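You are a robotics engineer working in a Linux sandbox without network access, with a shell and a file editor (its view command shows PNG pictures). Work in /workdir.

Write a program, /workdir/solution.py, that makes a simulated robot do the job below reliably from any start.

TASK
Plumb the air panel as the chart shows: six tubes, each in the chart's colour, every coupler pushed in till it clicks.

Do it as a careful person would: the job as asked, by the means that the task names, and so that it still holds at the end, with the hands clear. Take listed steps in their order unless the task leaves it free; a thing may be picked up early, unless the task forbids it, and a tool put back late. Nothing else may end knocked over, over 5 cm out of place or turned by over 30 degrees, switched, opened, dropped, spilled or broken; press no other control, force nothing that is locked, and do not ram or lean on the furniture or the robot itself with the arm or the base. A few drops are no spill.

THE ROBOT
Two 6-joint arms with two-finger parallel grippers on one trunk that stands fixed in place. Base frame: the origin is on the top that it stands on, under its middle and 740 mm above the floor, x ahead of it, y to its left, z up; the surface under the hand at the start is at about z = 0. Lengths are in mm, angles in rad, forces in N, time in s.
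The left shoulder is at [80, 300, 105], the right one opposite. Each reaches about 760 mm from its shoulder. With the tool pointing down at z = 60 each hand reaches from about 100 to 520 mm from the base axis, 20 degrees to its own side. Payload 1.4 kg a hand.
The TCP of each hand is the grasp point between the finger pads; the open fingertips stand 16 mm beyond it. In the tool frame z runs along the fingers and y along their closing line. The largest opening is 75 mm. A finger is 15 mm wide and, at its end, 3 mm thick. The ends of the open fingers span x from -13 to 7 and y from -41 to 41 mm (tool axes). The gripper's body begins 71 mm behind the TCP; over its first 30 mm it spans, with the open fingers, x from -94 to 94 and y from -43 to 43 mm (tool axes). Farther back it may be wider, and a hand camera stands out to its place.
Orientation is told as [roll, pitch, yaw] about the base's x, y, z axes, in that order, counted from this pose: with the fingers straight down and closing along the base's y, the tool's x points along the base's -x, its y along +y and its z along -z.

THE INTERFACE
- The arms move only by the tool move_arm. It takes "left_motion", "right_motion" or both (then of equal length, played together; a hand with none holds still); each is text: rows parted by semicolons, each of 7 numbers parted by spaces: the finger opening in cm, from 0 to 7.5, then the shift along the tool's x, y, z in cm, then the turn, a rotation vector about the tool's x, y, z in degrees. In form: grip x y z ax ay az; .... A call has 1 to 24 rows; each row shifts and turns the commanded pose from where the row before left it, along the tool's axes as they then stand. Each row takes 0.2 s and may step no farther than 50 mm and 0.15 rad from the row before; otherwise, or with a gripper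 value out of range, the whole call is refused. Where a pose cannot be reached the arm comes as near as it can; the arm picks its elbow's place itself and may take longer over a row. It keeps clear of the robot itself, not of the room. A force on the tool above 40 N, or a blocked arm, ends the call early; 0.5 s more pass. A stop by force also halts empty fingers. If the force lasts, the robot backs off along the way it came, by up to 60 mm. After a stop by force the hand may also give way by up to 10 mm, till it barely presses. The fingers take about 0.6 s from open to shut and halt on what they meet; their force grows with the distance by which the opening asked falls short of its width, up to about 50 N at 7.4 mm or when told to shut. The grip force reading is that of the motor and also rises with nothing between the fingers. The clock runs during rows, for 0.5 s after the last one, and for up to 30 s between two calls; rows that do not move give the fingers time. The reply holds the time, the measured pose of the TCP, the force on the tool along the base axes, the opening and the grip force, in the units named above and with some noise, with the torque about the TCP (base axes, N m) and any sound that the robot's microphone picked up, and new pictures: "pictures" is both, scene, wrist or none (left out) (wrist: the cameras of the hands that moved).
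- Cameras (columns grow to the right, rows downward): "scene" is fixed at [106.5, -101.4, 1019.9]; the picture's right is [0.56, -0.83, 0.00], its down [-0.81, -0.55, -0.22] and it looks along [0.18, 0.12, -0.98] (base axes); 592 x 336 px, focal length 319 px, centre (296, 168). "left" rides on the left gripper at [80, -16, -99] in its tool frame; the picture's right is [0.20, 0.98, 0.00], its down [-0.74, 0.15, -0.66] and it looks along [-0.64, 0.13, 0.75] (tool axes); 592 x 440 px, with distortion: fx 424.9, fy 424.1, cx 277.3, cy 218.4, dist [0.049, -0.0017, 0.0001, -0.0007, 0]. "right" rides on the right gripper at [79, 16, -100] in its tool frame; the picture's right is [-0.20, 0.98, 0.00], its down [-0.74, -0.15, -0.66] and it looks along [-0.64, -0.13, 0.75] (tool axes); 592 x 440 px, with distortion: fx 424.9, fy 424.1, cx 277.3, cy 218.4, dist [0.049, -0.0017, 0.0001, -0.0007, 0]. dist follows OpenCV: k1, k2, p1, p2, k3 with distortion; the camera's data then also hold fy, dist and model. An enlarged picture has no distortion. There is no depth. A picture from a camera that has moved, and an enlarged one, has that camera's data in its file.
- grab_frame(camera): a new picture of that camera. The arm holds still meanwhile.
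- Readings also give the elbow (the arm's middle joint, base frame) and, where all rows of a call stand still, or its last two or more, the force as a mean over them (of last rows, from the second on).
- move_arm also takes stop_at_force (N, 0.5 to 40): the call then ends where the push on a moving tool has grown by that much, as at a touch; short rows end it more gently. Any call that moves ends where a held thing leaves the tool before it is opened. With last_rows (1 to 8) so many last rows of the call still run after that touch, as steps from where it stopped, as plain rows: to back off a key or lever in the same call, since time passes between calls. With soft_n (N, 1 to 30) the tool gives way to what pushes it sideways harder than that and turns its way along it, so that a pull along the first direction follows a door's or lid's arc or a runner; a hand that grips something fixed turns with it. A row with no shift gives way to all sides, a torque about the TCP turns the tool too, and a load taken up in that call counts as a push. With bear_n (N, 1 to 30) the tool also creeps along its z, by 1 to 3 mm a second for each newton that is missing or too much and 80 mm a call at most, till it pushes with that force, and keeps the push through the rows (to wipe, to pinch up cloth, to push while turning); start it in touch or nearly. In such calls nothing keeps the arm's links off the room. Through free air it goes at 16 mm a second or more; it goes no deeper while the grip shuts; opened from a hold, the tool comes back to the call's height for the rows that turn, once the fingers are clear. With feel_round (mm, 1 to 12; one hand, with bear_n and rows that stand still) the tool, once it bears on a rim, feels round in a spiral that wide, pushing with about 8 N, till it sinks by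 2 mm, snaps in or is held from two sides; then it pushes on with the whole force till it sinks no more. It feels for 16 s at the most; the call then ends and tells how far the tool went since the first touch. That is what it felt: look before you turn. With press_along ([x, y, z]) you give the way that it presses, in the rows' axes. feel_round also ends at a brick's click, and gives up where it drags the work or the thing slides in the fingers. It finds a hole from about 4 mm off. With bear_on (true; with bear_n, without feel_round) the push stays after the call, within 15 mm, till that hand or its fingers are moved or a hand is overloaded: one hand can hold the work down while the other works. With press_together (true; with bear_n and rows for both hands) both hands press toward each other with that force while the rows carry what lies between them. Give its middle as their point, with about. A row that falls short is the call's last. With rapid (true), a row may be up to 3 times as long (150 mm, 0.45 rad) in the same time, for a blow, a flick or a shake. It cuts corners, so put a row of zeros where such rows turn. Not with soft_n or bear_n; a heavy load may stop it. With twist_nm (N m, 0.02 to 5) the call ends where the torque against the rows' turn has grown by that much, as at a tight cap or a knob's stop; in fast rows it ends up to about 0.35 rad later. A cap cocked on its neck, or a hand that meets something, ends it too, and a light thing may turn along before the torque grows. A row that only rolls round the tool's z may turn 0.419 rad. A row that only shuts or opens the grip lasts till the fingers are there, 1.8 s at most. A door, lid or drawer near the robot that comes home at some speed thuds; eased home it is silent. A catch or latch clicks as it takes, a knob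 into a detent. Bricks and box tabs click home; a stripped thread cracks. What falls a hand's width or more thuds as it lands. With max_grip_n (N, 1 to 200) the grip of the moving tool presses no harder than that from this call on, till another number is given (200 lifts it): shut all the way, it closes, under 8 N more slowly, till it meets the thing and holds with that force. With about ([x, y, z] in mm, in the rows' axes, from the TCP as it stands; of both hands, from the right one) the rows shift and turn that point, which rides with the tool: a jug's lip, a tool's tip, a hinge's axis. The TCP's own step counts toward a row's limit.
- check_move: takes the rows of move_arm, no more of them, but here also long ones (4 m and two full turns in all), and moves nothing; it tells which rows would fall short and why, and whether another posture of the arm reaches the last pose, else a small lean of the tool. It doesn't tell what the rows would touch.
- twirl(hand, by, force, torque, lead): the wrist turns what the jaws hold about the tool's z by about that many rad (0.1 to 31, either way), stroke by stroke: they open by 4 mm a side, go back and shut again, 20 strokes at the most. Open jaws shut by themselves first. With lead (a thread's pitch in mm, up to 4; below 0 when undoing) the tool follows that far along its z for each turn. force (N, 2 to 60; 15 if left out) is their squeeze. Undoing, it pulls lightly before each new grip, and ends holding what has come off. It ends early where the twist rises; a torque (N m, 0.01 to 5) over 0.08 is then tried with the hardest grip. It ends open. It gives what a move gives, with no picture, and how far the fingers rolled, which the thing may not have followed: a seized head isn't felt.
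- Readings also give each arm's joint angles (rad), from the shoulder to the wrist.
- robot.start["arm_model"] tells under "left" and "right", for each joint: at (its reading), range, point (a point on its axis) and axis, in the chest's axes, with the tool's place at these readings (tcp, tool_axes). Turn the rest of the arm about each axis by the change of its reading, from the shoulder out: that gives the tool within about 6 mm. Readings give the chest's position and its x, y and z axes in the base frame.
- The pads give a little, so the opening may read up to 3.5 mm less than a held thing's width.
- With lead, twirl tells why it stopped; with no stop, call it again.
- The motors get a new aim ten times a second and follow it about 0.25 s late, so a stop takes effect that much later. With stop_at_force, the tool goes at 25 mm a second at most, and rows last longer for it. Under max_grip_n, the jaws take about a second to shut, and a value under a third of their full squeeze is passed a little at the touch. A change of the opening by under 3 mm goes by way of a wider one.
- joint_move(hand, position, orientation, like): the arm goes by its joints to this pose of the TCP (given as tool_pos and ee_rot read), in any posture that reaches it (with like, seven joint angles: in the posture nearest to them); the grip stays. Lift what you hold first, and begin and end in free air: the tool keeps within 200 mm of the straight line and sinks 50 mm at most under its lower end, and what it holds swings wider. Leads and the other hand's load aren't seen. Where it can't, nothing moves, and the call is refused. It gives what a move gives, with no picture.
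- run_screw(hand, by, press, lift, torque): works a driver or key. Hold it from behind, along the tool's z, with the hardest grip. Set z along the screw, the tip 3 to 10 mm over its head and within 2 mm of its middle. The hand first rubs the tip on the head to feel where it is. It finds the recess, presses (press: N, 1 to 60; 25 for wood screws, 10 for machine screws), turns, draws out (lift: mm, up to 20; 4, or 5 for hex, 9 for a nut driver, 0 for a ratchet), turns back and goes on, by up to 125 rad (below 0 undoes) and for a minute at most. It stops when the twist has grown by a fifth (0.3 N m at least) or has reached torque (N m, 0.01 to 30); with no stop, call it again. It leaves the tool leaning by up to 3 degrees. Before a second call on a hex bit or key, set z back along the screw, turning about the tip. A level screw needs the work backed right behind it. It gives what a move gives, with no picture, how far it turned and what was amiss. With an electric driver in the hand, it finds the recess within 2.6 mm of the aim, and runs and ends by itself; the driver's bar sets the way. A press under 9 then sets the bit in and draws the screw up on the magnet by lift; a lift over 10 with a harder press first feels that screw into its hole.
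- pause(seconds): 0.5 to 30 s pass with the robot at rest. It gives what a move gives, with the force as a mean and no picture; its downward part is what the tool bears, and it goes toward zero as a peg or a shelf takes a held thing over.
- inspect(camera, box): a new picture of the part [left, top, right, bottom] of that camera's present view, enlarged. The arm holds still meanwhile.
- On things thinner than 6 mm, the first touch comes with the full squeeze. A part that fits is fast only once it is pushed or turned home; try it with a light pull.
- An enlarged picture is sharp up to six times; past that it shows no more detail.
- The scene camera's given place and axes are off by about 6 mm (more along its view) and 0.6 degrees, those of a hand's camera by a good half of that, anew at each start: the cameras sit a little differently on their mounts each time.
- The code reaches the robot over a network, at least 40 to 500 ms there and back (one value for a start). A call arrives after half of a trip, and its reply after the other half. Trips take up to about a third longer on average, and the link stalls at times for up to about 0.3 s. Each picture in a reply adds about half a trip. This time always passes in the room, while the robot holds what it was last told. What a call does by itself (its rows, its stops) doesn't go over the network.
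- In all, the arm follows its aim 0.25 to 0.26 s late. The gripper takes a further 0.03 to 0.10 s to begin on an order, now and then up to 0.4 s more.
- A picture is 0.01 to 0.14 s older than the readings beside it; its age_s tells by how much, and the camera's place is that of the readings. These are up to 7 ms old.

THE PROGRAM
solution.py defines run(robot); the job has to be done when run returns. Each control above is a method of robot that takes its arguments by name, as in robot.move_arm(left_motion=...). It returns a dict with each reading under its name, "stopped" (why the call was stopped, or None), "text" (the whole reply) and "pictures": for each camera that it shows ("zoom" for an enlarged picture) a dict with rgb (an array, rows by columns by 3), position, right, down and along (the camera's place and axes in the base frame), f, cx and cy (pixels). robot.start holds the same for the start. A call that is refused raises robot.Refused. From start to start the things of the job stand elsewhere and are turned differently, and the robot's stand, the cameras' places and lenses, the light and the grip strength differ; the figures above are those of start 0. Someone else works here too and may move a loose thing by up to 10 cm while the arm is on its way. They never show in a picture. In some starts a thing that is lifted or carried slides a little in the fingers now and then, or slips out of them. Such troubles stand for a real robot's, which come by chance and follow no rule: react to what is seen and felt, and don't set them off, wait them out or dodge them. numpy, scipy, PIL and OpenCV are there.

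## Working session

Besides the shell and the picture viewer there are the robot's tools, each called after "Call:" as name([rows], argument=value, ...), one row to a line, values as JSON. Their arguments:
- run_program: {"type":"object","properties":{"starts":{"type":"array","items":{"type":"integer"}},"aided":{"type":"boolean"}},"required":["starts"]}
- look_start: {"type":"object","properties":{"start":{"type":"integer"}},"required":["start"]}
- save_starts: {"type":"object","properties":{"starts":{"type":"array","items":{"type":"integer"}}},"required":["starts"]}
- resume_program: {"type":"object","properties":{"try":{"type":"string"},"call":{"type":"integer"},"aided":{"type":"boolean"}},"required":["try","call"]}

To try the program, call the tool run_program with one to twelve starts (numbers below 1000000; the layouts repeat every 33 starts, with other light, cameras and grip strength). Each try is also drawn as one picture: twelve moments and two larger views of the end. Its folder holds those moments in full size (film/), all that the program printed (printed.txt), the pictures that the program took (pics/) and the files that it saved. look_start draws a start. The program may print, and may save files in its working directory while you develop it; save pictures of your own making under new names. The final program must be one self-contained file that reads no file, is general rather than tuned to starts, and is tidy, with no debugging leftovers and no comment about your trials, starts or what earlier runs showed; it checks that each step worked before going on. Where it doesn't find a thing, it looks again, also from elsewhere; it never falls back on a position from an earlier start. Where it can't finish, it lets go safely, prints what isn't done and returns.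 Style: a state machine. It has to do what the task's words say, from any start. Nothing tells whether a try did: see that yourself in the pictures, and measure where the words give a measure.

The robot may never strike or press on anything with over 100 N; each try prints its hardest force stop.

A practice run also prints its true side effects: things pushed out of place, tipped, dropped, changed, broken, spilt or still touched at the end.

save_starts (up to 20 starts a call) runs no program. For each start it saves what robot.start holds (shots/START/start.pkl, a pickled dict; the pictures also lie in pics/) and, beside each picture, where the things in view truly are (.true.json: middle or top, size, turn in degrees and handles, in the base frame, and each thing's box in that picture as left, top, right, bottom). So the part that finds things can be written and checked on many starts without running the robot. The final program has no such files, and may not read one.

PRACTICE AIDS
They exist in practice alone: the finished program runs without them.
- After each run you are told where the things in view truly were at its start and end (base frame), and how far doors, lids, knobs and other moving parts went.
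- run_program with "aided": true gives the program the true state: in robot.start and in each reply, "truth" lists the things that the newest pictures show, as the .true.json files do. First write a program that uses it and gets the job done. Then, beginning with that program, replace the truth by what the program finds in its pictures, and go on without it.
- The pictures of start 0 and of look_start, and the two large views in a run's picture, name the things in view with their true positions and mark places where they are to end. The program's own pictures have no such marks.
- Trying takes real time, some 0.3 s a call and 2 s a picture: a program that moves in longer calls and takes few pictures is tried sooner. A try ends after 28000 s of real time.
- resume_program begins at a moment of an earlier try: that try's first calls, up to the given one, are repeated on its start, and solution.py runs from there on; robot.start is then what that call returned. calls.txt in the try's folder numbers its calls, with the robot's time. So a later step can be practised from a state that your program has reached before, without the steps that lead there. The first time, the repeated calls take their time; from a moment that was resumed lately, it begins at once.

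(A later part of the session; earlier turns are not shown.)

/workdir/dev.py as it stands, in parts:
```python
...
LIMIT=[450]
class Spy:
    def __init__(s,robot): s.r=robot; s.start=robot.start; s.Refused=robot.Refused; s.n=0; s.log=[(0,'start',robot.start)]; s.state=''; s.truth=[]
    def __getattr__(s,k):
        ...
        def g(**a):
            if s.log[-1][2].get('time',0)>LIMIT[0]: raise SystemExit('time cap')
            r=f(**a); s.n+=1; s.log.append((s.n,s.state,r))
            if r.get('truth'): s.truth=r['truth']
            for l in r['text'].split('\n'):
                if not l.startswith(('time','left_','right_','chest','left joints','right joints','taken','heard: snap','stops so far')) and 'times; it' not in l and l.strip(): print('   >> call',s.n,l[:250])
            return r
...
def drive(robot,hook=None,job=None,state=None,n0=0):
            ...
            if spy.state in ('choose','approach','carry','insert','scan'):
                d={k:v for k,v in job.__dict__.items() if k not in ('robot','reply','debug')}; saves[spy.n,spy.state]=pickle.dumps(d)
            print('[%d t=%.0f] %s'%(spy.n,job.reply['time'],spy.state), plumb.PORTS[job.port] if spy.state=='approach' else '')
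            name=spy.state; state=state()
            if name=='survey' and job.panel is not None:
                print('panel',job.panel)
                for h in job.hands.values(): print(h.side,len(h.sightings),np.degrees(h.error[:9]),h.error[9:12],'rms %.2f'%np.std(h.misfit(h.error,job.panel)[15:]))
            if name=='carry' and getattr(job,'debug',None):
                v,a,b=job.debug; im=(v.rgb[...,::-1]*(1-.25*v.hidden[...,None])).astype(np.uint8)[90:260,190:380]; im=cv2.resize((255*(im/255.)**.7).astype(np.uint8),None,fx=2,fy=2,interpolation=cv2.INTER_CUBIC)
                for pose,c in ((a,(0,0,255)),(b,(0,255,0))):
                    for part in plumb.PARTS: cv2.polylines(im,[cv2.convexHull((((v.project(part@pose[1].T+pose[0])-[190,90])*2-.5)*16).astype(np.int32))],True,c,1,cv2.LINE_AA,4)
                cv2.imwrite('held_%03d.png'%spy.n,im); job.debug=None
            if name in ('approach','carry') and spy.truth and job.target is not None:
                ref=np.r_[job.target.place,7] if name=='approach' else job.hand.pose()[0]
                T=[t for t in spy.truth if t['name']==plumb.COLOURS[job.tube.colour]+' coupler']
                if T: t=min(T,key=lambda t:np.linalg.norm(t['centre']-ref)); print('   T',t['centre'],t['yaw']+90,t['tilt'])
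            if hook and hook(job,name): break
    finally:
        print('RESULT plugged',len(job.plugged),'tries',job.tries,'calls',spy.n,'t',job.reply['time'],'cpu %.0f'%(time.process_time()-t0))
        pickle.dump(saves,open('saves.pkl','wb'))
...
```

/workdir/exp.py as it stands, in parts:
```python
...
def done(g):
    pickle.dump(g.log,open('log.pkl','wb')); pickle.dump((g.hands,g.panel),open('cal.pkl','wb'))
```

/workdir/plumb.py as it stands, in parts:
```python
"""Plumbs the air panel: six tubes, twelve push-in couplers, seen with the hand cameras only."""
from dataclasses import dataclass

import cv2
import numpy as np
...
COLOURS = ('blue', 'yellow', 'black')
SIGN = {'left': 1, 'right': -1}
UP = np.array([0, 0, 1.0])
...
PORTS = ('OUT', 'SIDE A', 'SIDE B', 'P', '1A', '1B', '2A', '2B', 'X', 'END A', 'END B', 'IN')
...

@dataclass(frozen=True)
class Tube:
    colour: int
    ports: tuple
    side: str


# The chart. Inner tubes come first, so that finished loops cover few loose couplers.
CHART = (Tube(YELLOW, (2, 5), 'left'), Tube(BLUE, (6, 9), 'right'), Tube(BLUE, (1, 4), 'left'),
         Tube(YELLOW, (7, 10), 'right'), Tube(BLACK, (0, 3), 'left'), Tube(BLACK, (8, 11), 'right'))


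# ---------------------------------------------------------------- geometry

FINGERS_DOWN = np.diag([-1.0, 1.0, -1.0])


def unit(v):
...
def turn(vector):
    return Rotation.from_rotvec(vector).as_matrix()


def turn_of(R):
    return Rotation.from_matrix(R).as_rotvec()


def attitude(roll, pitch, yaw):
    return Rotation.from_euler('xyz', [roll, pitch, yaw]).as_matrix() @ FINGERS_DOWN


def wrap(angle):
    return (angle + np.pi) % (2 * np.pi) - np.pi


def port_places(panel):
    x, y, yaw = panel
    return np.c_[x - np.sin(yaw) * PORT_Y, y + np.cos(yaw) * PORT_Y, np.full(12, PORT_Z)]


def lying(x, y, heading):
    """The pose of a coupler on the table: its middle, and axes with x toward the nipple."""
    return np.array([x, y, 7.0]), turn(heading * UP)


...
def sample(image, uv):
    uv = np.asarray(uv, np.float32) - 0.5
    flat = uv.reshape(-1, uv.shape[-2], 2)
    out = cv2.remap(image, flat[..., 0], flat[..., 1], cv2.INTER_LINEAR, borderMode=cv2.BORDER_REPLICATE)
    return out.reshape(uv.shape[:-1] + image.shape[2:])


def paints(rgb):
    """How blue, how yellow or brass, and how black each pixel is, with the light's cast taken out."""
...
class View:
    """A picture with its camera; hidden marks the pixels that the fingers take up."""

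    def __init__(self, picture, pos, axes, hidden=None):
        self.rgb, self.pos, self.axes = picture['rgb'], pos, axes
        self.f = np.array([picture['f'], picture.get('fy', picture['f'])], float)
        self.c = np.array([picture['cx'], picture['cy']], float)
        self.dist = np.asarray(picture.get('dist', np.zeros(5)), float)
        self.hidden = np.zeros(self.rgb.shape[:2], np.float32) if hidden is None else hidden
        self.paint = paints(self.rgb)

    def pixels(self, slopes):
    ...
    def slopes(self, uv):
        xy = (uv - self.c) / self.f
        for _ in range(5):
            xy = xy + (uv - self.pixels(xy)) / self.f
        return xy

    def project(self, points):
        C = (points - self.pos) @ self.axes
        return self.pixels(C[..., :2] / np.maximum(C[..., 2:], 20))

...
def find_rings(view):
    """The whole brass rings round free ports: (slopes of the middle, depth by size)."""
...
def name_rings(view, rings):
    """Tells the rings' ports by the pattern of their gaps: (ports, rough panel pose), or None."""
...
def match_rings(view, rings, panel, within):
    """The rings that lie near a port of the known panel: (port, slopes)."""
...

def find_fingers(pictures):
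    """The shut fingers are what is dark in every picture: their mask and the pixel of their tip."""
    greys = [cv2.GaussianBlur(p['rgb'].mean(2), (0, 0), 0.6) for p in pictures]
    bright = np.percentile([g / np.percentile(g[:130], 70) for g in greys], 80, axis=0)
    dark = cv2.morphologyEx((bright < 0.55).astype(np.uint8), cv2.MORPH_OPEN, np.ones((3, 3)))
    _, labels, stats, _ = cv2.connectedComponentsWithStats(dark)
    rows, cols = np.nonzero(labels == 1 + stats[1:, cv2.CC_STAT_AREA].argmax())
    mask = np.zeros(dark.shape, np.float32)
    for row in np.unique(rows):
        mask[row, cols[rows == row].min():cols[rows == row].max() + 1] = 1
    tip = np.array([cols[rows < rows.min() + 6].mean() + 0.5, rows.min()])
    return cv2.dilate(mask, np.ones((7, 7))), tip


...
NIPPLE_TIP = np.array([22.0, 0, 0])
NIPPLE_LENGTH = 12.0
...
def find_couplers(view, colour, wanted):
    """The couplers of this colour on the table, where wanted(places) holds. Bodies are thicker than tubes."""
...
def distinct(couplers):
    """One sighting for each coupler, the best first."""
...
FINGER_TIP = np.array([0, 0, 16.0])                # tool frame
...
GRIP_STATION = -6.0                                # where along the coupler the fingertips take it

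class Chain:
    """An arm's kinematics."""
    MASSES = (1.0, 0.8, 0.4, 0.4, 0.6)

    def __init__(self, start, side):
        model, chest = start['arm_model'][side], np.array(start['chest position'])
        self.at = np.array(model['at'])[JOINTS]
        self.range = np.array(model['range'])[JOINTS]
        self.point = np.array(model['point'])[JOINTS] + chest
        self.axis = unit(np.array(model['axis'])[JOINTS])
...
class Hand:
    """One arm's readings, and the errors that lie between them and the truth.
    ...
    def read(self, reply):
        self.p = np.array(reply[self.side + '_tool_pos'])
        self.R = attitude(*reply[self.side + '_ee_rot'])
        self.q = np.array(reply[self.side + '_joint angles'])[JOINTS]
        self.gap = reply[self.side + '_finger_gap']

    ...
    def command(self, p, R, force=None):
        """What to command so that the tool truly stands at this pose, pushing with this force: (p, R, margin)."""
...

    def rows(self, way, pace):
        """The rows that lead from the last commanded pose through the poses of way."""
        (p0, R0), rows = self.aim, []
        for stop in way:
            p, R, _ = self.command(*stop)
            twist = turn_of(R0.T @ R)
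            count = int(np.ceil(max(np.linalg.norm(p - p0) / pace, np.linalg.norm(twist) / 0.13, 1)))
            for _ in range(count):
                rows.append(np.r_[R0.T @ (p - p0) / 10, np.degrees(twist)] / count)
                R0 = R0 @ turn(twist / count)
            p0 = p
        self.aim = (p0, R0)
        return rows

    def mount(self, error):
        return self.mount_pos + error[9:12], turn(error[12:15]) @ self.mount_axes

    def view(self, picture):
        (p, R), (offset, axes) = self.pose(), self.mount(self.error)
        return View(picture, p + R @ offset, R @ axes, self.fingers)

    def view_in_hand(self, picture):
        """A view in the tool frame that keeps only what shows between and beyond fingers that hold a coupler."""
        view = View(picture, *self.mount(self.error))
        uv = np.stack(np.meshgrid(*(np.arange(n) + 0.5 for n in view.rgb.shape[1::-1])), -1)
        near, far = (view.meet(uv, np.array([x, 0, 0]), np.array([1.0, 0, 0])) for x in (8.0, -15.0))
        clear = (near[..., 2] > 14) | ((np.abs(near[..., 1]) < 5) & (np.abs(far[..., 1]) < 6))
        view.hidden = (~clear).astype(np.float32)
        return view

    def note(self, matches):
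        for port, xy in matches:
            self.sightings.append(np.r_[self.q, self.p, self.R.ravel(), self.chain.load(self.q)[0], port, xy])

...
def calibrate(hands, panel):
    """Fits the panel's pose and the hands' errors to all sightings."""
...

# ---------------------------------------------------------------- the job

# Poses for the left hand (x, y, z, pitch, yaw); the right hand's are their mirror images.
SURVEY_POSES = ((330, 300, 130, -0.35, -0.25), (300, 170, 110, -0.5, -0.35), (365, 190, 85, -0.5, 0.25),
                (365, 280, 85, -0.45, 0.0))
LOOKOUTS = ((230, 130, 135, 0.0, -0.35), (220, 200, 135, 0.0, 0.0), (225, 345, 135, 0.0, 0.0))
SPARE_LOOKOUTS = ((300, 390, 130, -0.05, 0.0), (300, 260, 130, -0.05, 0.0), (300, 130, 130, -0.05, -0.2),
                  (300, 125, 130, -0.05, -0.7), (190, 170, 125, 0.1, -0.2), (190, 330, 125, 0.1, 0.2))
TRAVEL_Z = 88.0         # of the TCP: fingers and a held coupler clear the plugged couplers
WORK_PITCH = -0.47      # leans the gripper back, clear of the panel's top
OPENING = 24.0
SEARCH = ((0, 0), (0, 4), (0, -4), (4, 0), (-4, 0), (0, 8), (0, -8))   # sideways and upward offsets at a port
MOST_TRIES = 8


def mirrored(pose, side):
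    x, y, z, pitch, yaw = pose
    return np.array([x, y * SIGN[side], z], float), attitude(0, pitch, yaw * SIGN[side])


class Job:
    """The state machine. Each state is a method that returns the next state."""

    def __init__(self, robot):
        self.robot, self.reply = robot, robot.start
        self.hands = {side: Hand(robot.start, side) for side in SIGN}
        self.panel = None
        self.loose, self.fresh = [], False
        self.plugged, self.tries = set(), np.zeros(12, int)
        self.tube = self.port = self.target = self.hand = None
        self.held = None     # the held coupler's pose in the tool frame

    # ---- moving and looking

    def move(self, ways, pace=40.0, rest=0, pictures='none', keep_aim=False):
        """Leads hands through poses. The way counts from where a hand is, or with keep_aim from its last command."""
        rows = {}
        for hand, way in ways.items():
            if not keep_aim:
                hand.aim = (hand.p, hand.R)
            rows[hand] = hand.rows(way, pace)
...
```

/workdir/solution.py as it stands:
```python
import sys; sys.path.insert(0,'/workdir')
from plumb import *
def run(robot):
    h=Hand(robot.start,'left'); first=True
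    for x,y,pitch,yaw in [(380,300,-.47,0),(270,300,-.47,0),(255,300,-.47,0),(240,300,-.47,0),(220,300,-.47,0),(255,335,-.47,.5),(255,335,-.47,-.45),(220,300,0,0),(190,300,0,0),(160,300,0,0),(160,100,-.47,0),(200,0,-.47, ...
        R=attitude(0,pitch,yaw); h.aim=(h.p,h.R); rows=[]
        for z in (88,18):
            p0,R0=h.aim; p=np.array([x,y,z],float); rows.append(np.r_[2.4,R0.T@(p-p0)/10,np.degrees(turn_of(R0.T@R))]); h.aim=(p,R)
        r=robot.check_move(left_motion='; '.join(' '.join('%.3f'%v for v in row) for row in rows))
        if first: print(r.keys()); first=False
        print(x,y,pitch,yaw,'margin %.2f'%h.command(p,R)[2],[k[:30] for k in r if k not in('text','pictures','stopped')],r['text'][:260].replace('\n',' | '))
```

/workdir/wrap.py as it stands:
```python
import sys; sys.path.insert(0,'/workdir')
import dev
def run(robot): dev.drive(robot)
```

```bash
cd /workdir && python3 - <<'E'
s=open('plumb.py').read()
a=s.index("    def rows(self, way, pace):"); b=s.index("    def mount(self, error):")
s=s[:a]+'''    def rows(self, way):
        """The rows that lead from the last commanded pose along a way."""
        (p0, R0), rows = self.aim, []
        for stop in way:
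            self.opening = self.opening if stop.opening is None else stop.opening
            if stop.p is not None:
                p, R, _ = self.command(stop.p, stop.R, stop.force)
                twist = turn_of(R0.T @ R)
                count = int(np.ceil(max(np.linalg.norm(p - p0) / stop.pace, np.linalg.norm(twist) / 0.14, 1)))
                for _ in range(count):
                    rows.append(np.r_[self.opening / 10, R0.T @ (p - p0) / 10 / count, np.degrees(twist) / count])
                    R0 = R0 @ turn(twist / count)
                p0 = p
            rows += [self.still_row()] * stop.wait
        self.aim = (p0, R0)
        return rows

    def still_row(self):
        return np.r_[self.opening / 10, np.zeros(6)]

'''+s[b:]
a=s.index("    def view_in_hand(self"); b=s.index("    def note(self, matches)")
s=s[:a]+s[b:]
s=s.replace("class Chain:\n",'''@dataclass
class Stop:
    """A stop on a hand's way: its true pose, mm a row on the way there, a push, a new opening, rows of rest."""
    p: np.ndarray = None
    R: np.ndarray = None
    pace: float = 45.0
    force: np.ndarray = None
    opening: float = None
    wait: int = 0


def as_text(rows):
    return '; '.join(' '.join(f'{x:.4f}' for x in row) for row in rows)


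class Chain:
''')
a=s.index("# ---------------------------------------------------------------- the job")
s=s[:a]+'''# ---------------------------------------------------------------- the job

# Poses for the left hand (x, y, z, pitch, yaw); the right hand's are their mirror images.
SURVEY_POSES = ((330, 300, 130, -0.35, -0.25), (365, 280, 85, -0.45, 0.0), (365, 190, 85, -0.5, 0.25),
                (300, 170, 110, -0.5, -0.35))
LOOKOUTS = ((230, 130, 135, 0.0, -0.35), (220, 200, 135, 0.0, 0.0), (225, 345, 135, 0.0, 0.0))
SPARE_LOOKOUTS = ((300, 390, 130, -0.05, 0.0), (300, 260, 130, -0.05, 0.0), (300, 130, 130, -0.05, -0.2),
                  (300, 125, 130, -0.05, -0.7), (190, 170, 125, 0.1, -0.2), (190, 330, 125, 0.1, 0.2))
TRAVEL_Z = 85.0         # of the TCP: fingers and a held coupler clear the plugged couplers
WORK_PITCH = -0.47      # leans the gripper back, clear of the panel's top
OPENING = 24.0
# Ways to take a coupler (pitch, turn against its heading). Only the first suits the ports; the others serve to shift it.
GRIPS = ((WORK_PITCH, 0), (-0.2, 0), (0.05, 0), (-0.3, np.pi), (0.05, np.pi), (0.3, 0), (0.3, np.pi))
# Corners of the gripper and its camera in the tool frame.
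GRIPPER = np.array([(x, side * y, z) for side in (1, -1) for x, y, z in (
    (-6, 15, 16), (6, 15, 16), (-29, 24, -21), (-61, 37, -44), (-96, 43, -60), (-94, 43, -101), (94, 43, -71), (105, 40, -105))])
SEARCH = ((0, 0), (0, 4.5), (0, -4.5), (4.5, 0), (-4.5, 0), (0, 9))   # sideways and upward offsets at a port
MOST_TRIES = 6


def mirrored(pose, side):
    x, y, z, pitch, yaw = pose
    return np.array([x, y * SIGN[side], z], float), attitude(0, pitch, yaw * SIGN[side])


def at_height(p, z):
    return np.r_[p[:2], z]


class Job:
    """The state machine. Each state is a method that returns the next state."""

    def __init__(self, robot):
        self.robot, self.reply = robot, robot.start
        self.hands = {side: Hand(robot.start, side) for side in SIGN}
        self.panel = None
        self.loose, self.fresh = [], False
        self.plugged, self.tries = set(), np.zeros(12, int)
        self.tube = self.port = self.target = self.hand = self.grip = None
        self.held = None     # the held coupler's pose in the tool frame
        self.slid = 0.0      # how far it seems to have slid upward since it was taken

    # ---- moving and looking

    def move(self, ways, pictures='none', keep_aim=False):
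        """Leads hands along ways, counted from where they are or, with keep_aim, from their last command.

        Returns what was heard.
        """
        rows = {}
        for hand, way in ways.items():
            if not keep_aim:
                hand.aim = (hand.p, hand.R)
            rows[hand] = hand.rows(way)
        count, heard = max(map(len, rows.values())), ''
        for first in range(0, count, 24):
            motions = {hand.side + '_motion': as_text((own + [hand.still_row()] * count)[first:min(first + 24, count)])
                       for hand, own in rows.items()}
            self.reply = self.robot.move_arm(pictures=pictures, **motions)
            heard += str(self.reply.get('heard', ''))
            for hand in self.hands.values():
                hand.read(self.reply)
            if self.reply['stopped'] or 'out of reach' in self.reply['text']:
                for hand in ways:
                    hand.aim = (hand.p, hand.R)
                break
        return heard

    def go(self, *way, **options):
        return self.move({self.hand: way}, **options)

    def picture(self, hand):
        return self.reply['pictures'].get(hand.side) or self.robot.grab_frame(camera=hand.side)['pictures'][hand.side]

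    def settle(self, p, R, within, free_axis):
        """Works the hand to a pose against the joints' friction; along one axis it may stay off."""
        for _ in range(3):
            if np.linalg.norm(np.cross(self.hand.pose()[0] - p, free_axis)) < within:
                break
            self.go(Stop(p, R))

    @staticmethod
    def way_to(hand, p, R, pace=45.0):
        """A way that rises to the travel height, crosses, and comes down."""
        p0, R0 = hand.pose()
        way = [Stop(at_height(p0, TRAVEL_Z), R0, pace)] if p0[2] < TRAVEL_Z - 15 else []
        if p[2] < TRAVEL_Z - 15:
            way.append(Stop(at_height(p, TRAVEL_Z), R, pace))
        return way + [Stop(p, R, pace)]

    def can_work_at(self, hand, p, R):
        """Whether the hand can come down to this pose, clear of the panel and of the robot itself."""
        x, y, z = ((p + GRIPPER @ R.T - at_height(self.panel, 0)) @ turn(self.panel[2] * UP)).T
        if np.any((np.abs(y) < 365) & (((x > -3) & (z < 72)) | ((x > 5) & (z < 112)))):
            return False
        p0, R0, rows = hand.p, hand.R, []
        for point in (at_height(p, TRAVEL_Z), p):
            p1, R1, margin = hand.command(point, R)
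            if margin < 0.04:
                return False
            rows.append(np.r_[OPENING / 10, R0.T @ (p1 - p0) / 10, np.degrees(turn_of(R0.T @ R1))])
            p0, R0 = p1, R1
        return 'fall short' not in self.robot.check_move(**{hand.side + '_motion': as_text(rows)})['text']

    def look_around(self, pose):
        """Both hands go to a pose with shut fingers and take a picture."""
        for hand in self.hands.values():
            hand.opening = 0
        self.move({h: self.way_to(h, *mirrored(pose, h.side)) for h in self.hands.values()}, pictures='wrist')
        return [(hand, self.picture(hand)) for hand in self.hands.values()]

    def recalibrate(self):
        self.panel = calibrate(list(self.hands.values()), self.panel)

    # ---- keeping track of the couplers

    def on_table(self, places):
        return (places[:, 0] < self.panel[0]) & (places[:, 0] > 120) & (np.abs(places[:, 1] - self.panel[1]) < 520)

    def open_ports(self, tube):
        return [port for port in tube.ports if port not in self.plugged]

    def couplers_in(self, views):
        colours = {tube.colour for tube in CHART if self.open_ports(tube)}
        return [c for view in views for colour in colours for c in find_couplers(view, colour, self.on_table)]

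    def take_stock(self, sightings):
        """Gives each loose coupler its tube: of a colour's two tubes the left one has the couplers farther left.

        Tells whether all were found.
        """
        self.loose, self.fresh = [], True
        for colour in range(3):
            owners = [t for side in SIGN for t in CHART if (t.colour, t.side) == (colour, side) for _ in self.open_ports(t)]
            found = distinct([c for c in sightings if c.colour == colour])[:len(owners)]
            if len(found) == len(owners) or len(set(owners)) == 1:
                for coupler, tube in zip(sorted(found, key=lambda c: -c.place[1]), owners):
                    coupler.tube = tube
                self.loose += found
        print('stock', ' '.join('%s%s%d,%d/%d(%.2f,%.2f)' % (COLOURS[c.colour][2], c.tube.side[0], *c.place, np.degrees(c.heading), c.score, c.clutter) for c in sorted(self.loose, key=lambda c: -c.place[1])))
        return len(self.loose) + len(self.plugged) == 12

    # ---- the held coupler

    def holds(self):
        return 11 < self.hand.gap < 15

    def grip_pose(self, grip):
        (pitch, flip), (middle, axes) = grip, self.target.pose
        R = attitude(0, pitch, self.target.heading + flip)
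        return middle + axes @ [GRIP_STATION, 0, -3.5] - R @ FINGER_TIP, R

    def tool_pose(self, middle, axes):
        """The tool's pose that gives the held coupler this pose."""
        R = axes @ self.held[1].T
        return middle - R @ self.held[0], R

    def at_port(self, depth, offset=(0, 0)):
        """The tool's pose that puts the nipple's tip this deep into the port."""
        facing = turn(self.panel[2] * UP)
        return self.tool_pose(port_places(self.panel)[self.port] + facing @ ([depth, *offset] - NIPPLE_TIP), facing)

    def tip_at_port(self):
        """The nipple's tip from the port's mouth: inward, sideways, upward."""
        p, R = self.hand.pose()
        tip = p + R @ (self.held[0] + self.held[1] @ NIPPLE_TIP)
        return (tip - port_places(self.panel)[self.port]) @ turn(self.panel[2] * UP)

    def slide_seen(self, view):
        """How far above its expected place the body's front edge shows between the fingers, against the panel."""
        p, R = self.hand.pose()
        rises = np.arange(-16, 9, 0.5)
        edge = np.array([[(10, -y * SIGN[self.hand.side], 7 + rise) for rise in rises] for y in (-0.5, -2, -3.5)]) * [1, -1, 1]
        edge[..., 1] *= -1
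        body = sample(view.paint, view.project(p + (self.held[0] + edge @ self.held[1].T) @ R.T)).sum(2).mean(0)
        step = np.convolve(body, np.r_[-np.ones(6) / 6, 0, np.ones(8) / 8], 'valid')
        self.debug = (view, view.project(p + (self.held[0] + edge @ self.held[1].T) @ R.T), 8 + step.argmax())
        return rises[8 + step.argmax()] if step.max() > 0.35 else 0.0

    def push(self, offset, steps):
        """Presses the coupler along the port's axis by (depth, force) steps; returns what was heard."""
        inward = turn(self.panel[2] * UP) @ [1, 0, -0.2]
        heard = self.go(*[Stop(*self.at_port(depth, offset), 14, force * inward) for depth, force in steps], keep_aim=True)
        print('   push', steps[-1], self.tip_at_port().round(1), self.reply[self.hand.side + '_wrist_force'], heard)
        return heard

    # ---- states

    def survey(self):
        """Finds the panel, and by its rings the errors of both arms and cameras."""
        shots, guesses = [], []
        for count, pose in enumerate(SURVEY_POSES + LOOKOUTS + SPARE_LOOKOUTS, 1):
            for hand, picture in self.look_around(pose):
                view = hand.view(picture)
                rings = find_rings(view)
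                named = name_rings(view, rings)
                if named:
                    hand.note(zip(named[0], [xy for xy, _ in rings]))
                    guesses.append(named[1])
                shots.append((hand, self.reply, view, rings))
            if count >= len(SURVEY_POSES + LOOKOUTS) and all(len(h.sightings) >= 8 for h in self.hands.values()):
                break
        if not guesses:
            print('The panel was not found.')
            return self.finish
        for hand in self.hands.values():
            views = [view for owner, _, view, _ in shots if owner is hand]
            hand.fingers, tip = find_fingers(views)
            hand.tip_slopes = views[0].slopes(tip)
        self.panel = np.median(guesses, axis=0)
        self.recalibrate()
        for hand in self.hands.values():
            hand.sightings = []
        for hand, reply, view, rings in shots:
            hand.read(reply)
            hand.note(match_rings(hand.place(view), rings, self.panel, 15))
        self.recalibrate()
        for hand, reply, view, _ in shots:
            hand.read(reply)
            hand.place(view)
        self.take_stock(self.couplers_in(view for _, _, view, _ in shots[-2 * len(LOOKOUTS):]))
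        return self.choose if len(self.loose) == 12 else self.scan

    def scan(self):
        """Looks the table over for the loose couplers, from more places while some are missing."""
        sightings = []
        for count, pose in enumerate(LOOKOUTS + SPARE_LOOKOUTS, 1):
            sightings += self.couplers_in(hand.view(picture) for hand, picture in self.look_around(pose))
            if count >= len(LOOKOUTS) and self.take_stock(sightings):
                break
        return self.choose

    def choose(self):
        """Picks the next coupler and its port: a begun tube first, then a tube that nothing lies on."""
        options = []
        for rank, tube in enumerate(CHART):
            ports = self.open_ports(tube)
            ends = sorted((c for c in self.loose if c.tube == tube), key=lambda c: -c.place[1])
            if not ports or len(ends) < len(ports) or self.tries[ports].max() >= MOST_TRIES:
                continue
            for i, (coupler, port) in enumerate(zip(ends, ports)):
                cost = rank + 3 * self.tries[port] + 20 * max(max(c.clutter for c in ends) - 0.08, 0)
                if len(ports) == 2:     # the first end should draw the loop open, but not taut
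                    spread = (port_places(self.panel)[port, 1] - ends[1 - i].place[1]) * (1 - 2 * i)
                    cost += 8 + abs(spread - 180) / 300
                options.append((cost, port, tube, coupler))
        if not options:
            return self.scan if len(self.plugged) < 12 and not self.fresh else self.finish
        _, self.port, self.tube, self.target = min(options, key=lambda option: option[0])
        self.tries[self.port] += 1
        self.hand, self.fresh = self.hands[self.tube.side], False
        return self.approach

    def approach(self):
        """Hovers over the coupler and looks again until it lies where it is expected; the other hand stands aside."""
        hand, target = self.hand, self.target
        hand.opening = 0
        for _ in range(4):
            self.grip = next((grip for grip in GRIPS if self.can_work_at(hand, *self.grip_pose(grip))), None)
            if self.grip is None:
                break
            for other in self.hands.values():
                p, R = mirrored(LOOKOUTS[-1], other.side)
                if other is not hand and np.linalg.norm(other.pose()[0] - p) > 30:
                    self.move({other: self.way_to(other, p, R)})
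            p, R = self.grip_pose(self.grip)
            self.go(*self.way_to(hand, at_height(p, TRAVEL_Z - 8), R), pictures='wrist')
            found = find_couplers(hand.view(self.picture(hand)), target.colour,
                                  lambda places: np.linalg.norm(places - target.place, axis=1) < 45)
            if not found:
                break
            seen = min(found, key=lambda c: np.linalg.norm(c.place - target.place) - 30 * c.score)
            moved = np.linalg.norm(seen.place - target.place) > 15 or abs(wrap(seen.heading - target.heading)) > 0.3
            target.place, target.heading = seen.place, seen.heading
            print('   hover', seen.place.round(1), round(np.degrees(seen.heading), 1), round(seen.score, 2), round(seen.clutter, 2), self.grip)
            if not moved:
                return self.grasp
        return self.scan

    def grasp(self):
        """Sets the fingers down on either side of the body and shuts them."""
        hand = self.hand
        p, R = self.grip_pose(self.grip)
        self.go(Stop(at_height(p, hand.pose()[0][2] - 10), R, opening=OPENING), Stop(p + 18 * UP, R, 25))
        self.settle(p + 18 * UP, R, 2.0, UP)
        self.go(Stop(p, R, 10, wait=1), Stop(opening=0, wait=2))
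        (p1, R1), (middle, _) = hand.pose(), self.target.pose
        print('   grip', (p1 - p).round(1), hand.gap)
        self.loose.remove(self.target)
        if not self.holds():
            return self.let_go
        self.held = (R1.T @ (middle - p1) * [1, 0, 1], attitude(0, *self.grip).T)
        return self.carry if self.grip == GRIPS[0] else self.lay_down

    def carry(self):
        """Takes the coupler over the other tubes to its port and looks at both."""
        hand = self.hand
        self.go(*self.way_to(hand, *self.at_port(-33), 32), pictures='wrist')
        if not self.holds():
            return self.let_go
        view = hand.view(self.picture(hand))
        self.slid = self.slide_seen(view)
        print('   held', self.held[0].round(1), 'slid', self.slid)
        hand.note(match_rings(view, find_rings(view), self.panel, 8))
        self.recalibrate()
        return self.insert

    def insert(self):
        """Feeds the nipple into the port, searching round if it meets the face, and presses till it clicks."""
        first = [(0, -self.slid)] if abs(self.slid) > 2.5 else []
        for offset in first + list(SEARCH):
            self.go(Stop(*self.at_port(-7, offset), 15))
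            self.settle(*self.at_port(-7, offset), 1.5, np.array([1.0, 0, 0]))
            print('   before', self.tip_at_port().round(1))
            heard = self.push(offset, [(-2, 0), (1, 0), (4, 1), (7, 3), (9, 6), (11, 10), (12, 14)])
            if 'snap' not in heard and self.tip_at_port()[0] > 7 and not self.reply['stopped']:
                heard += self.push(offset, [(12, 19)])
            if not self.reply['stopped']:
                heard += self.push(offset, [(12, 0), (11, -2.5)])
            if not self.holds():
                return self.let_go
            if heard.rfind('snap') > heard.rfind('pop') and self.tip_at_port()[0] > 5:
                self.plugged.add(self.port)
                self.held = (self.held[0] - self.held[1] @ [0, *offset], self.held[1])
                return self.release
            self.go(Stop(*self.at_port(-10, offset), 10), keep_aim=True)
        return self.lay_down

    def release(self):
        """Eases the trial pull off, opens and rises clear."""
        p, R = self.at_port(NIPPLE_LENGTH)
        self.go(Stop(p, R, wait=1), Stop(opening=OPENING, wait=1), Stop(at_height(p - [8, 0, 0], TRAVEL_Z + 5), R, 20), keep_aim=True)
        self.held = None
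        print('plugged', PORTS[self.port])
        return self.choose

    def lay_down(self):
        """Lays the held coupler before its port, turned toward it as far as the arm allows, to be taken anew."""
        hand, port = self.hand, port_places(self.panel)[self.port]
        spots = [port[:2] + (x, y) for x in (-85, -110, -135) for y in (0, -30, 30)]
        spots.sort(key=lambda spot: -min([np.linalg.norm(spot - c.place) for c in self.loose] + [50]))
        axis = hand.pose()[1] @ self.held[1][:, 0]
        for share in (0, 0.25, 0.5, 0.75, 1):
            for spot in spots[:3]:
                middle, axes = lying(*spot, share * np.arctan2(axis[1], axis[0]))
                p, R = self.tool_pose(middle + UP, axes)
                if self.can_work_at(hand, p, R):
                    self.go(*self.way_to(hand, p + 12 * UP, R, 30), Stop(p, R, 8))
                    return self.let_go
        return self.let_go

    def let_go(self):
        """Opens the fingers and rises clear."""
        p, R = self.hand.pose()
        self.go(Stop(opening=max(OPENING, self.hand.gap + 8), wait=2), Stop(at_height(p, max(p[2], TRAVEL_Z)), R, 20))
        self.held = None
        return self.scan

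    def finish(self):
        """Takes the hands back and tells what is not done."""
        self.move({h: self.way_to(h, *mirrored(LOOKOUTS[-1], h.side)) for h in self.hands.values()})
        for tube in CHART:
            for port in self.open_ports(tube):
                print(f'Not done: the {COLOURS[tube.colour]} tube is not plugged into {PORTS[port]}.')


def run(robot):
    state = Job(robot).survey
    while state:
        state = state()
'''
s=s.replace('''        edge = np.array([[(10, -y * SIGN[self.hand.side], 7 + rise) for rise in rises] for y in (-0.5, -2, -3.5)]) * [1, -1, 1]
        edge[..., 1] *= -1
''','''        edge = np.array([[(10, y * SIGN[self.hand.side], 7 + rise) for rise in rises] for y in (0.5, 2, 3.5)])
''')
s=s.replace('''    def view(self, picture):
        (p, R), (offset, axes) = self.pose(), self.mount(self.error)
        return View(picture, p + R @ offset, R @ axes, self.fingers)
''','''    def place(self, view):
        """Sets a view's camera where this hand's camera now is."""
        (p, R), (offset, axes) = self.pose(), self.mount(self.error)
        view.pos, view.axes, view.hidden = p + R @ offset, R @ axes, self.fingers
        return view

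    def view(self, picture):
        return self.place(View(picture))
''')
s=s.replace('''    def __init__(self, picture, pos, axes, hidden=None):
        self.rgb, self.pos, self.axes = picture['rgb'], pos, axes
''','''    def __init__(self, picture):
        self.rgb = picture['rgb']
        self.pos = self.axes = self.hidden = None
''')
s=s.replace('''        self.hidden = np.zeros(self.rgb.shape[:2], np.float32) if hidden is None else hidden
        self.paint = paints(self.rgb)
''','''
    @cached_property
    def paint(self):
        return paints(self.rgb)
''')
s=s.replace("from dataclasses import dataclass\n","from dataclasses import dataclass\nfrom functools import cached_property\n")
s=s.replace("def find_fingers(pictures):","def find_fingers(views):").replace("cv2.GaussianBlur(p['rgb'].mean(2), (0, 0), 0.6) for p in pictures]","cv2.GaussianBlur(view.rgb.mean(2), (0, 0), 0.6) for view in views]")
open('plumb.py','w').write(s)
s=open('dev.py').read()
a=s.index("                v,a,b=job.debug"); b=s.index("                cv2.imwrite('held_")
s=s[:a]+'''                v,uv,k=job.debug; im=v.rgb[90:260,190:380,::-1]; im=cv2.resize((255*(im/255.)**.7).astype(np.uint8),None,fx=2,fy=2,interpolation=cv2.INTER_CUBIC)
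                for i,c in ((0,(255,0,0)),(-1,(255,0,0)),(32,(0,0,255)),(k,(0,255,0))): cv2.polylines(im,[(((uv[:,i]-[190,90])*2-.5)*16).astype(np.int32)],False,c,1,cv2.LINE_AA,4)
'''+s[b:]
s=s.replace("'stops so far')","'stops so far','every row')")
s=s.replace("s.log[-1][2].get('time',0)>LIMIT[0]","s.t>LIMIT[0]").replace("s.n+=1; s.log","s.n+=1; s.t=r.get('time',s.t); s.log").replace("s.n=0; s.log","s.n=0; s.t=0; s.log")
s=s.replace("if r.get('truth'): s.truth=r['truth']","if r.get('truth') and r['pictures']: s.truth=r['truth']")
open('dev.py','w').write(s)
E
cp wrap.py solution.py; python3 -c "import dev"
```

```text
(no output)
```

Call:
run_program(starts=[2], aided=true)

```text
start 2: the program ran to its end; ended at 352 s after 230 calls; force stops 0; side effects: none; picture: runs/018_start2/film.png
truly, at the start (base frame, mm): black air tube middle [255.0, 311.0, 4.0]; black coupler middle [347.0, 370.0, 7.0], turned -74.0 degrees; black coupler middle [364.0, 309.0, 7.0], turned -74.0 degrees; blue air tube middle [271.0, 186.0, 4.0]; blue coupler middle [368.0, 237.0, 7.0], turned -79.0 degrees; blue coupler middle [380.0, 174.0, 7.0], turned -79.0 degrees; yellow air tube middle [273.0, 47.0, 4.0]; yellow coupler middle [381.0, 61.0, 7.0], turned -100.0 degrees; yellow coupler middle [371.0, -2.0, 7.0], turned -100.0 degrees; blue air tube middle [247.0, -77.0, 4.0]; blue coupler middle [354.0, -60.0, 7.0], turned -98.0 degrees; blue coupler middle [345.0, -124.0, 7.0], turned -98.0 degrees; yellow air tube middle [214.0, -217.0, 4.0]; yellow coupler middle [310.0, -166.0, 7.0], turned -79.0 degrees; yellow coupler middle [322.0, -229.0, 7.0], turned -79.0 degrees; black air tube middle [286.0, -393.0, 4.0]
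truly, at the end (base frame, mm): black air tube middle [343.0, 196.0, 28.0]; black coupler middle [435.0, 300.0, 40.0], turned -90.0 degrees; black coupler middle [435.0, 90.0, 40.0], turned -92.0 degrees; blue air tube middle [339.0, 129.0, 20.0]; blue coupler middle [434.0, 220.0, 40.0], turned -89.0 degrees; blue coupler middle [435.0, 50.0, 40.0], turned -90.0 degrees; yellow air tube middle [386.0, 130.0, 13.0]; yellow coupler middle [334.0, 71.0, 12.0], turned -39.0 degrees; yellow coupler middle [297.0, 199.0, 8.0], turned -137.0 degrees; blue air tube middle [338.0, -110.0, 22.0]; blue coupler middle [435.0, -30.0, 40.0], turned -90.0 degrees; blue coupler middle [435.0, -190.0, 40.0], turned -90.0 degrees; yellow air tube middle [338.0, -154.0, 24.0]; yellow coupler middle [435.0, -70.0, 40.0], turned -90.0 degrees; yellow coupler middle [435.0, -240.0, 40.0], turned -90.0 degrees; black air tube middle [344.0, -215.0, 27.0]
, 7.0] -56.0 90
[171 t=255] grasp 
   grip [-0.2 -0.1 -0.4] 12.8
[173 t=259] carry 
   held [-7.1  0.  15.3] slid 1.0
   T [389.0, -239.0, 43.0] -1.0 90
[174 t=262] insert 
   before [-7.1  0.6 -0.4]
   push (12, 14) [17.5 -1.5  0.9] [-13.4, -1.2, -7.2] snap
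   push (11, -2.5) [12.9 -0.4 -1.4] [4.1, 0.5, -8.0] 
[178 t=268] release 
plugged END B
[179 t=270] choose 
[179 t=270] approach P
   hover [372.4 303.7] 17.5 0.58 0.47 (-0.47, 0)
   T [370.0, 305.0, 7.0] 19.0 90
[182 t=273] grasp 
   grip [0.8 0.3 0.5] 14.8
[184 t=276] carry 
   held [-5.9 -0.  15.7] slid 0.5
   T [387.0, 88.0, 44.0] -1.0 89
[185 t=279] insert 
   before [-6.3 -0.   0.5]
   push (12, 14) [14.7  0.9  0.2] [-11.9, -2.7, -0.5] snap
   push (11, -2.5) [10.  -0.7 -1.9] [2.7, -1.5, -0.4] 
[190 t=286] release 
plugged P
[191 t=288] choose 
[191 t=288] approach OUT
   T [340.0, 324.0, 7.0] 67.0 90
[193 t=290] scan 
stock al345,323/64(0.92,0.00) ar358,-311/30(0.94,0.00) ar391,-365/29(0.89,0.00)
[196 t=296] choose 
[196 t=296] approach OUT
   hover [346.9 322.5] 67.0 0.95 0.0 (-0.47, 0)
   T [340.0, 324.0, 7.0] 67.0 90
[198 t=298] grasp 
   grip [ 0.6  0.5 -0.2] 12.8
[201 t=302] carry 
   held [-6.4  0.  15.1] slid 0.5
   T [389.0, 301.0, 40.0] 1.0 90
[202 t=306] insert 
   before [-6.3 -0.1 -0.5]
   push (12, 14) [15.7 -0.9  1.3] [-15.4, 0.3, -4.4] snap
   push (11, -2.5) [11.4 -0.5 -1.5] [3.4, 0.5, 2.3] 
[205 t=311] release 
plugged OUT
[206 t=313] choose 
[206 t=313] approach X
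   hover [ 358.6 -312. ] 31.5 0.86 0.0 (-0.47, 0)
   T [435.0, 90.0, 40.0] -2.0 89
[209 t=317] grasp 
   grip [ 0.7 -1.5  1.3] 12.8
[212 t=321] carry 
   held [-6.5  0.  16.9] slid 0.0
   T [435.0, 90.0, 40.0] -2.0 89
[213 t=324] insert 
   before [-5.8 -1.5  0.5]
   push (12, 14) [17.4 -2.   1.1] [-15.5, -1.3, -1.3] snap
   push (11, -2.5) [11.8  1.6 -0.3] [2.3, -0.1, -6.2] 
[216 t=329] release 
plugged X
[217 t=331] choose 
[217 t=331] approach IN
   hover [ 378.7 -328.4] -49.3 0.83 0.01 (-0.47, 0)
   hover [ 380.7 -325.5] -54.6 0.83 0.0 (-0.47, 0)
   T [435.0, 90.0, 40.0] -2.0 89
[221 t=336] grasp 
   grip [-1.5 -1.6  0.3] 12.6
[223 t=339] carry 
   held [-6.4  0.  15.6] slid 0.0
   T [435.0, 90.0, 40.0] -2.0 89
[224 t=342] insert 
   before [-5.1  0.7  0.7]
   push (12, 14) [15.7  0.1  1.5] [-15.0, -0.1, -1.3] snap
   push (11, -2.5) [11.6 -1.  -0.9] [4.8, 0.7, -1.4] 
[228 t=348] release 
plugged IN
[229 t=350] choose 
[229 t=350] finish 
RESULT plugged 12 tries [2 2 1 1 1 1 1 1 1 1 1 1] calls 230 t 351.8 cpu 19
```

```bash
cd /workdir && cut -c1-220 runs/018_start2/printed.txt | grep -vE "choose|release|\] grasp|\] carry|\] insert" | head -105
```

```text
[0 t=0] survey 
stock al349,371/16(0.93,0.00) al366,309/16(0.91,0.00) ul370,236/10(0.88,0.02) ul383,173/10(0.94,0.01) ll383,63/-11(1.00,0.01) ll372,0/-10(1.00,0.01) ur355,-62/-8(0.95,0.02) ur346,-126/-7(0.98,0.28) lr312,-166/11(0.82,0.0
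panel [447.11 -10.65  -0.01]
left 34 [ 0.55  0.2  -0.48 -1.1   0.37 -2.09  0.07  0.    0.25] [-3.01  0.09 -5.88] rms 0.65
right 39 [-0.48  0.34 -0.24 -0.11  0.15  4.15  0.08 -0.12  0.48] [-2.73  2.37 -3.12] rms 0.97
[13 t=18] approach SIDE B
   hover [383.9  60.4] -9.8 1.04 0.01 (-0.47, 0)
   T [381.0, 61.0, 7.0] -10.0 90
   grip [0.8 0.  0.6] 12.8
   held [-5.9 -0.  15.7] slid 0.0
   T [389.0, 174.0, 39.0] 0.0 90
   before [-6.5  0.3 -0.8]
   push (12, 14) [15.8  0.7  0.7] [-17.6, -0.1, 1.5] snap
   push (11, -2.5) [11.1 -0.4 -1. ] [1.7, -0.6, 5.5] 
plugged SIDE B
[25 t=39] approach 1B
   hover [374.7  -1.2] -41.6 1.04 0.01 (-0.47, 0)
   hover [374.9  -1.7] -42.0 0.97 0.01 (-0.47, 0)
   T [372.0, -1.0, 7.0] -42.0 90
   grip [-0.7  0.9  0.8] 12.8
   held [-7.5 -0.  16.8] slid 1.0
   T [390.0, 10.0, 41.0] 0.0 90
   before [-7.1 -0.2 -0.4]
   push (12, 14) [16.2  2.1  0.7] [-18.5, 0.1, 4.3] snap
   push (11, -2.5) [ 9.8 -1.4 -0.2] [2.7, -0.1, -2.7] 
plugged 1B
[39 t=58] approach 1A
   hover [382.5 173.4] 9.8 0.89 0.72 (-0.47, 0)
   T [380.0, 174.0, 7.0] 11.0 90
   grip [ 0.6 -0.8  1.7] 12.8
   held [-5.6  0.  16.9] slid 5.0
   T [389.0, 68.0, 39.0] 1.0 89
   before [-8.7  3.5 -6.3]
   push (12, 14) [ 4.   7.9 -6.3] [-19.9, 9.0, 4.5] 
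   push (11, -2.5) [ -4.5   2.5 -10.2] [-4.5, 11.5, -1.0] 
   before [-7.4 -0.9 -0.4]
   push (12, 14) [ 4.3  3.  -1.9] [-20.5, 9.1, 1.7] 
   push (11, -2.5) [-2.7 -1.7 -5.3] [0.5, 5.8, 0.4] 
   before [-7.  -1.1  3.5]
   push (12, 14) [4.5 3.3 4.6] [-16.0, 4.2, 6.0] 
   push (11, -2.5) [-2.5 -0.7  2.1] [-2.5, 7.3, -0.7] 
   before [-6.4 -1.3 -4.3]
   push (12, 14) [ 4.2  3.2 -7.9] [-21.6, 7.4, 1.4] 
   push (11, -2.5) [ -2.4  -1.  -10. ] [-1.3, 4.6, 0.4] 
   before [-6.2  3.2  1.6]
   push (12, 14) [ 4.4  8.1 -1.1] [-21.5, 3.5, 3.3] 
   push (11, -2.5) [-2.2  4.4 -3.6] [1.2, 0.9, 0.6] 
   before [-8.4 -3.7  0.2]
   push (12, 14) [14.9 -0.8  1.3] [-12.2, 2.7, 2.6] snap
   push (11, -2.5) [ 8.5 -4.4 -0.7] [2.7, 5.7, -0.8] 
plugged 1A
[78 t=111] approach SIDE A
   >> call 80 heard: pop
   hover [364.9 242.5] 48.0 0.98 0.01 (-0.47, 0)
   hover [371.5 235.8] 48.9 0.85 0.63 (-0.47, 0)
   T [368.0, 237.0, 7.0] 49.0 90
   grip [ 0.3 -0.6  1.2] 12.8
   held [-6.5  0.  16.8] slid 0.0
   T [391.0, 219.0, 41.0] 1.0 90
   before [-7.  -0.1  0.5]
   push (12, 14) [14.3  0.8  1.2] [-12.9, 1.2, -0.8] 
   push (12, 19) [15.8  0.5  2. ] [-21.9, 2.3, -4.9] 
   push (11, -2.5) [ 9.9 -0.  -0.3] [3.9, -0.5, -1.7] 
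   before [-8.8 -0.1  4.3]
   push (12, 14) [13.1  0.8  2.3] [-12.8, 0.1, -7.4] 
   push (12, 19) [15.2  0.3  3. ] [-17.7, 2.2, -9.6] 
   push (11, -2.5) [ 9.5 -1.5  1.5] [9.8, -0.5, -9.2] 
   before [-55.9   6.6 -24.9]
   push (12, 14) [  3.6   3.3 -13.9] [-8.6, 0.4, 0.5] 
   push (11, -2.5) [-52.4   9.3 -31. ] [-1.8, 1.5, -0.4] 
   before [-5.4  3.5 -1.1]
   push (12, 14) [ 6.3  4.3 -1.7] [-19.4, -0.4, 2.3] 
   push (11, -2.5) [-2.4  4.4 -5.1] [0.8, -0.2, 0.4] 
   before [-7.4 -5.1  0.9]
   push (12, 14) [ 6.1 -4.2  0.9] [-19.8, 0.7, 3.8] 
   push (11, -2.5) [-0.5 -3.9 -5.5] [3.3, -0.1, 0.3] 
   before [-6.6 -0.3  8. ]
   push (12, 14) [11.1  0.5  7.8] [-15.6, 0.9, -4.3] 
   push (12, 19) [12.4  0.8  8.7] [-17.5, -1.1, -2.0] 
   push (11, -2.5) [6.8 0.2 5.9] [4.1, -0.8, -3.1] 
[117 t=167] lay_down 
[119 t=169] let_go 
[120 t=171] scan 
   >> call 122 heard: pop
stock al345,368/16(0.91,0.00) al367,308/13(0.84,0.00) ul359,223/47(0.98,0.01) ur357,-57/-9(0.94,0.02) ur347,-121/-8(0.88,0.02) lr312,-164/10(0.98,0.01) lr325,-229/10(0.98,0.01) ar358,-310/31(0.94,0.00) ar391,-365/30(0.89
[123 t=177] approach SIDE A
   hover [361.7 223.5] 48.3 0.99 0.02 (-0.47, 0)
   T [357.0, 224.0, 7.0] 48.0 90
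   grip [0.2 3.2 1.6] 14.4
   held [-3.8 -0.  15.9] slid 0.0
   T [391.0, 216.0, 39.0] 0.0 89
   before [-7.6  0.4 -1.4]
   push (12, 14) [11.6  3.1  0.7] [-14.8, 0.5, 0.7] 
   push (12, 19) [16.5  3.   2.1] [-21.0, 0.2, 2.5] snap
   push (11, -2.5) [10.4  0.5  0.1] [2.9, 0.9, 0.7] 
plugged SIDE A
[134 t=201] approach END A
   hover [ 349.3 -123.2] -9.3 1.0 0.01 (-0.47, 0)
   T [345.0, -124.0, 7.0] -8.0 90
   grip [-0.5 -1.5 -0.6] 12.8
   held [-7.4  0.  15.2] slid 0.5
   T [388.0, -192.0, 41.0] 0.0 90
   before [-6.1  0.6  0.6]
   push (12, 14) [18.4 -1.7  1. ] [-12.0, 0.7, -5.8] snap
   push (11, -2.5) [14.   0.8 -1.5] [6.4, 1.5, -1.8] 
```

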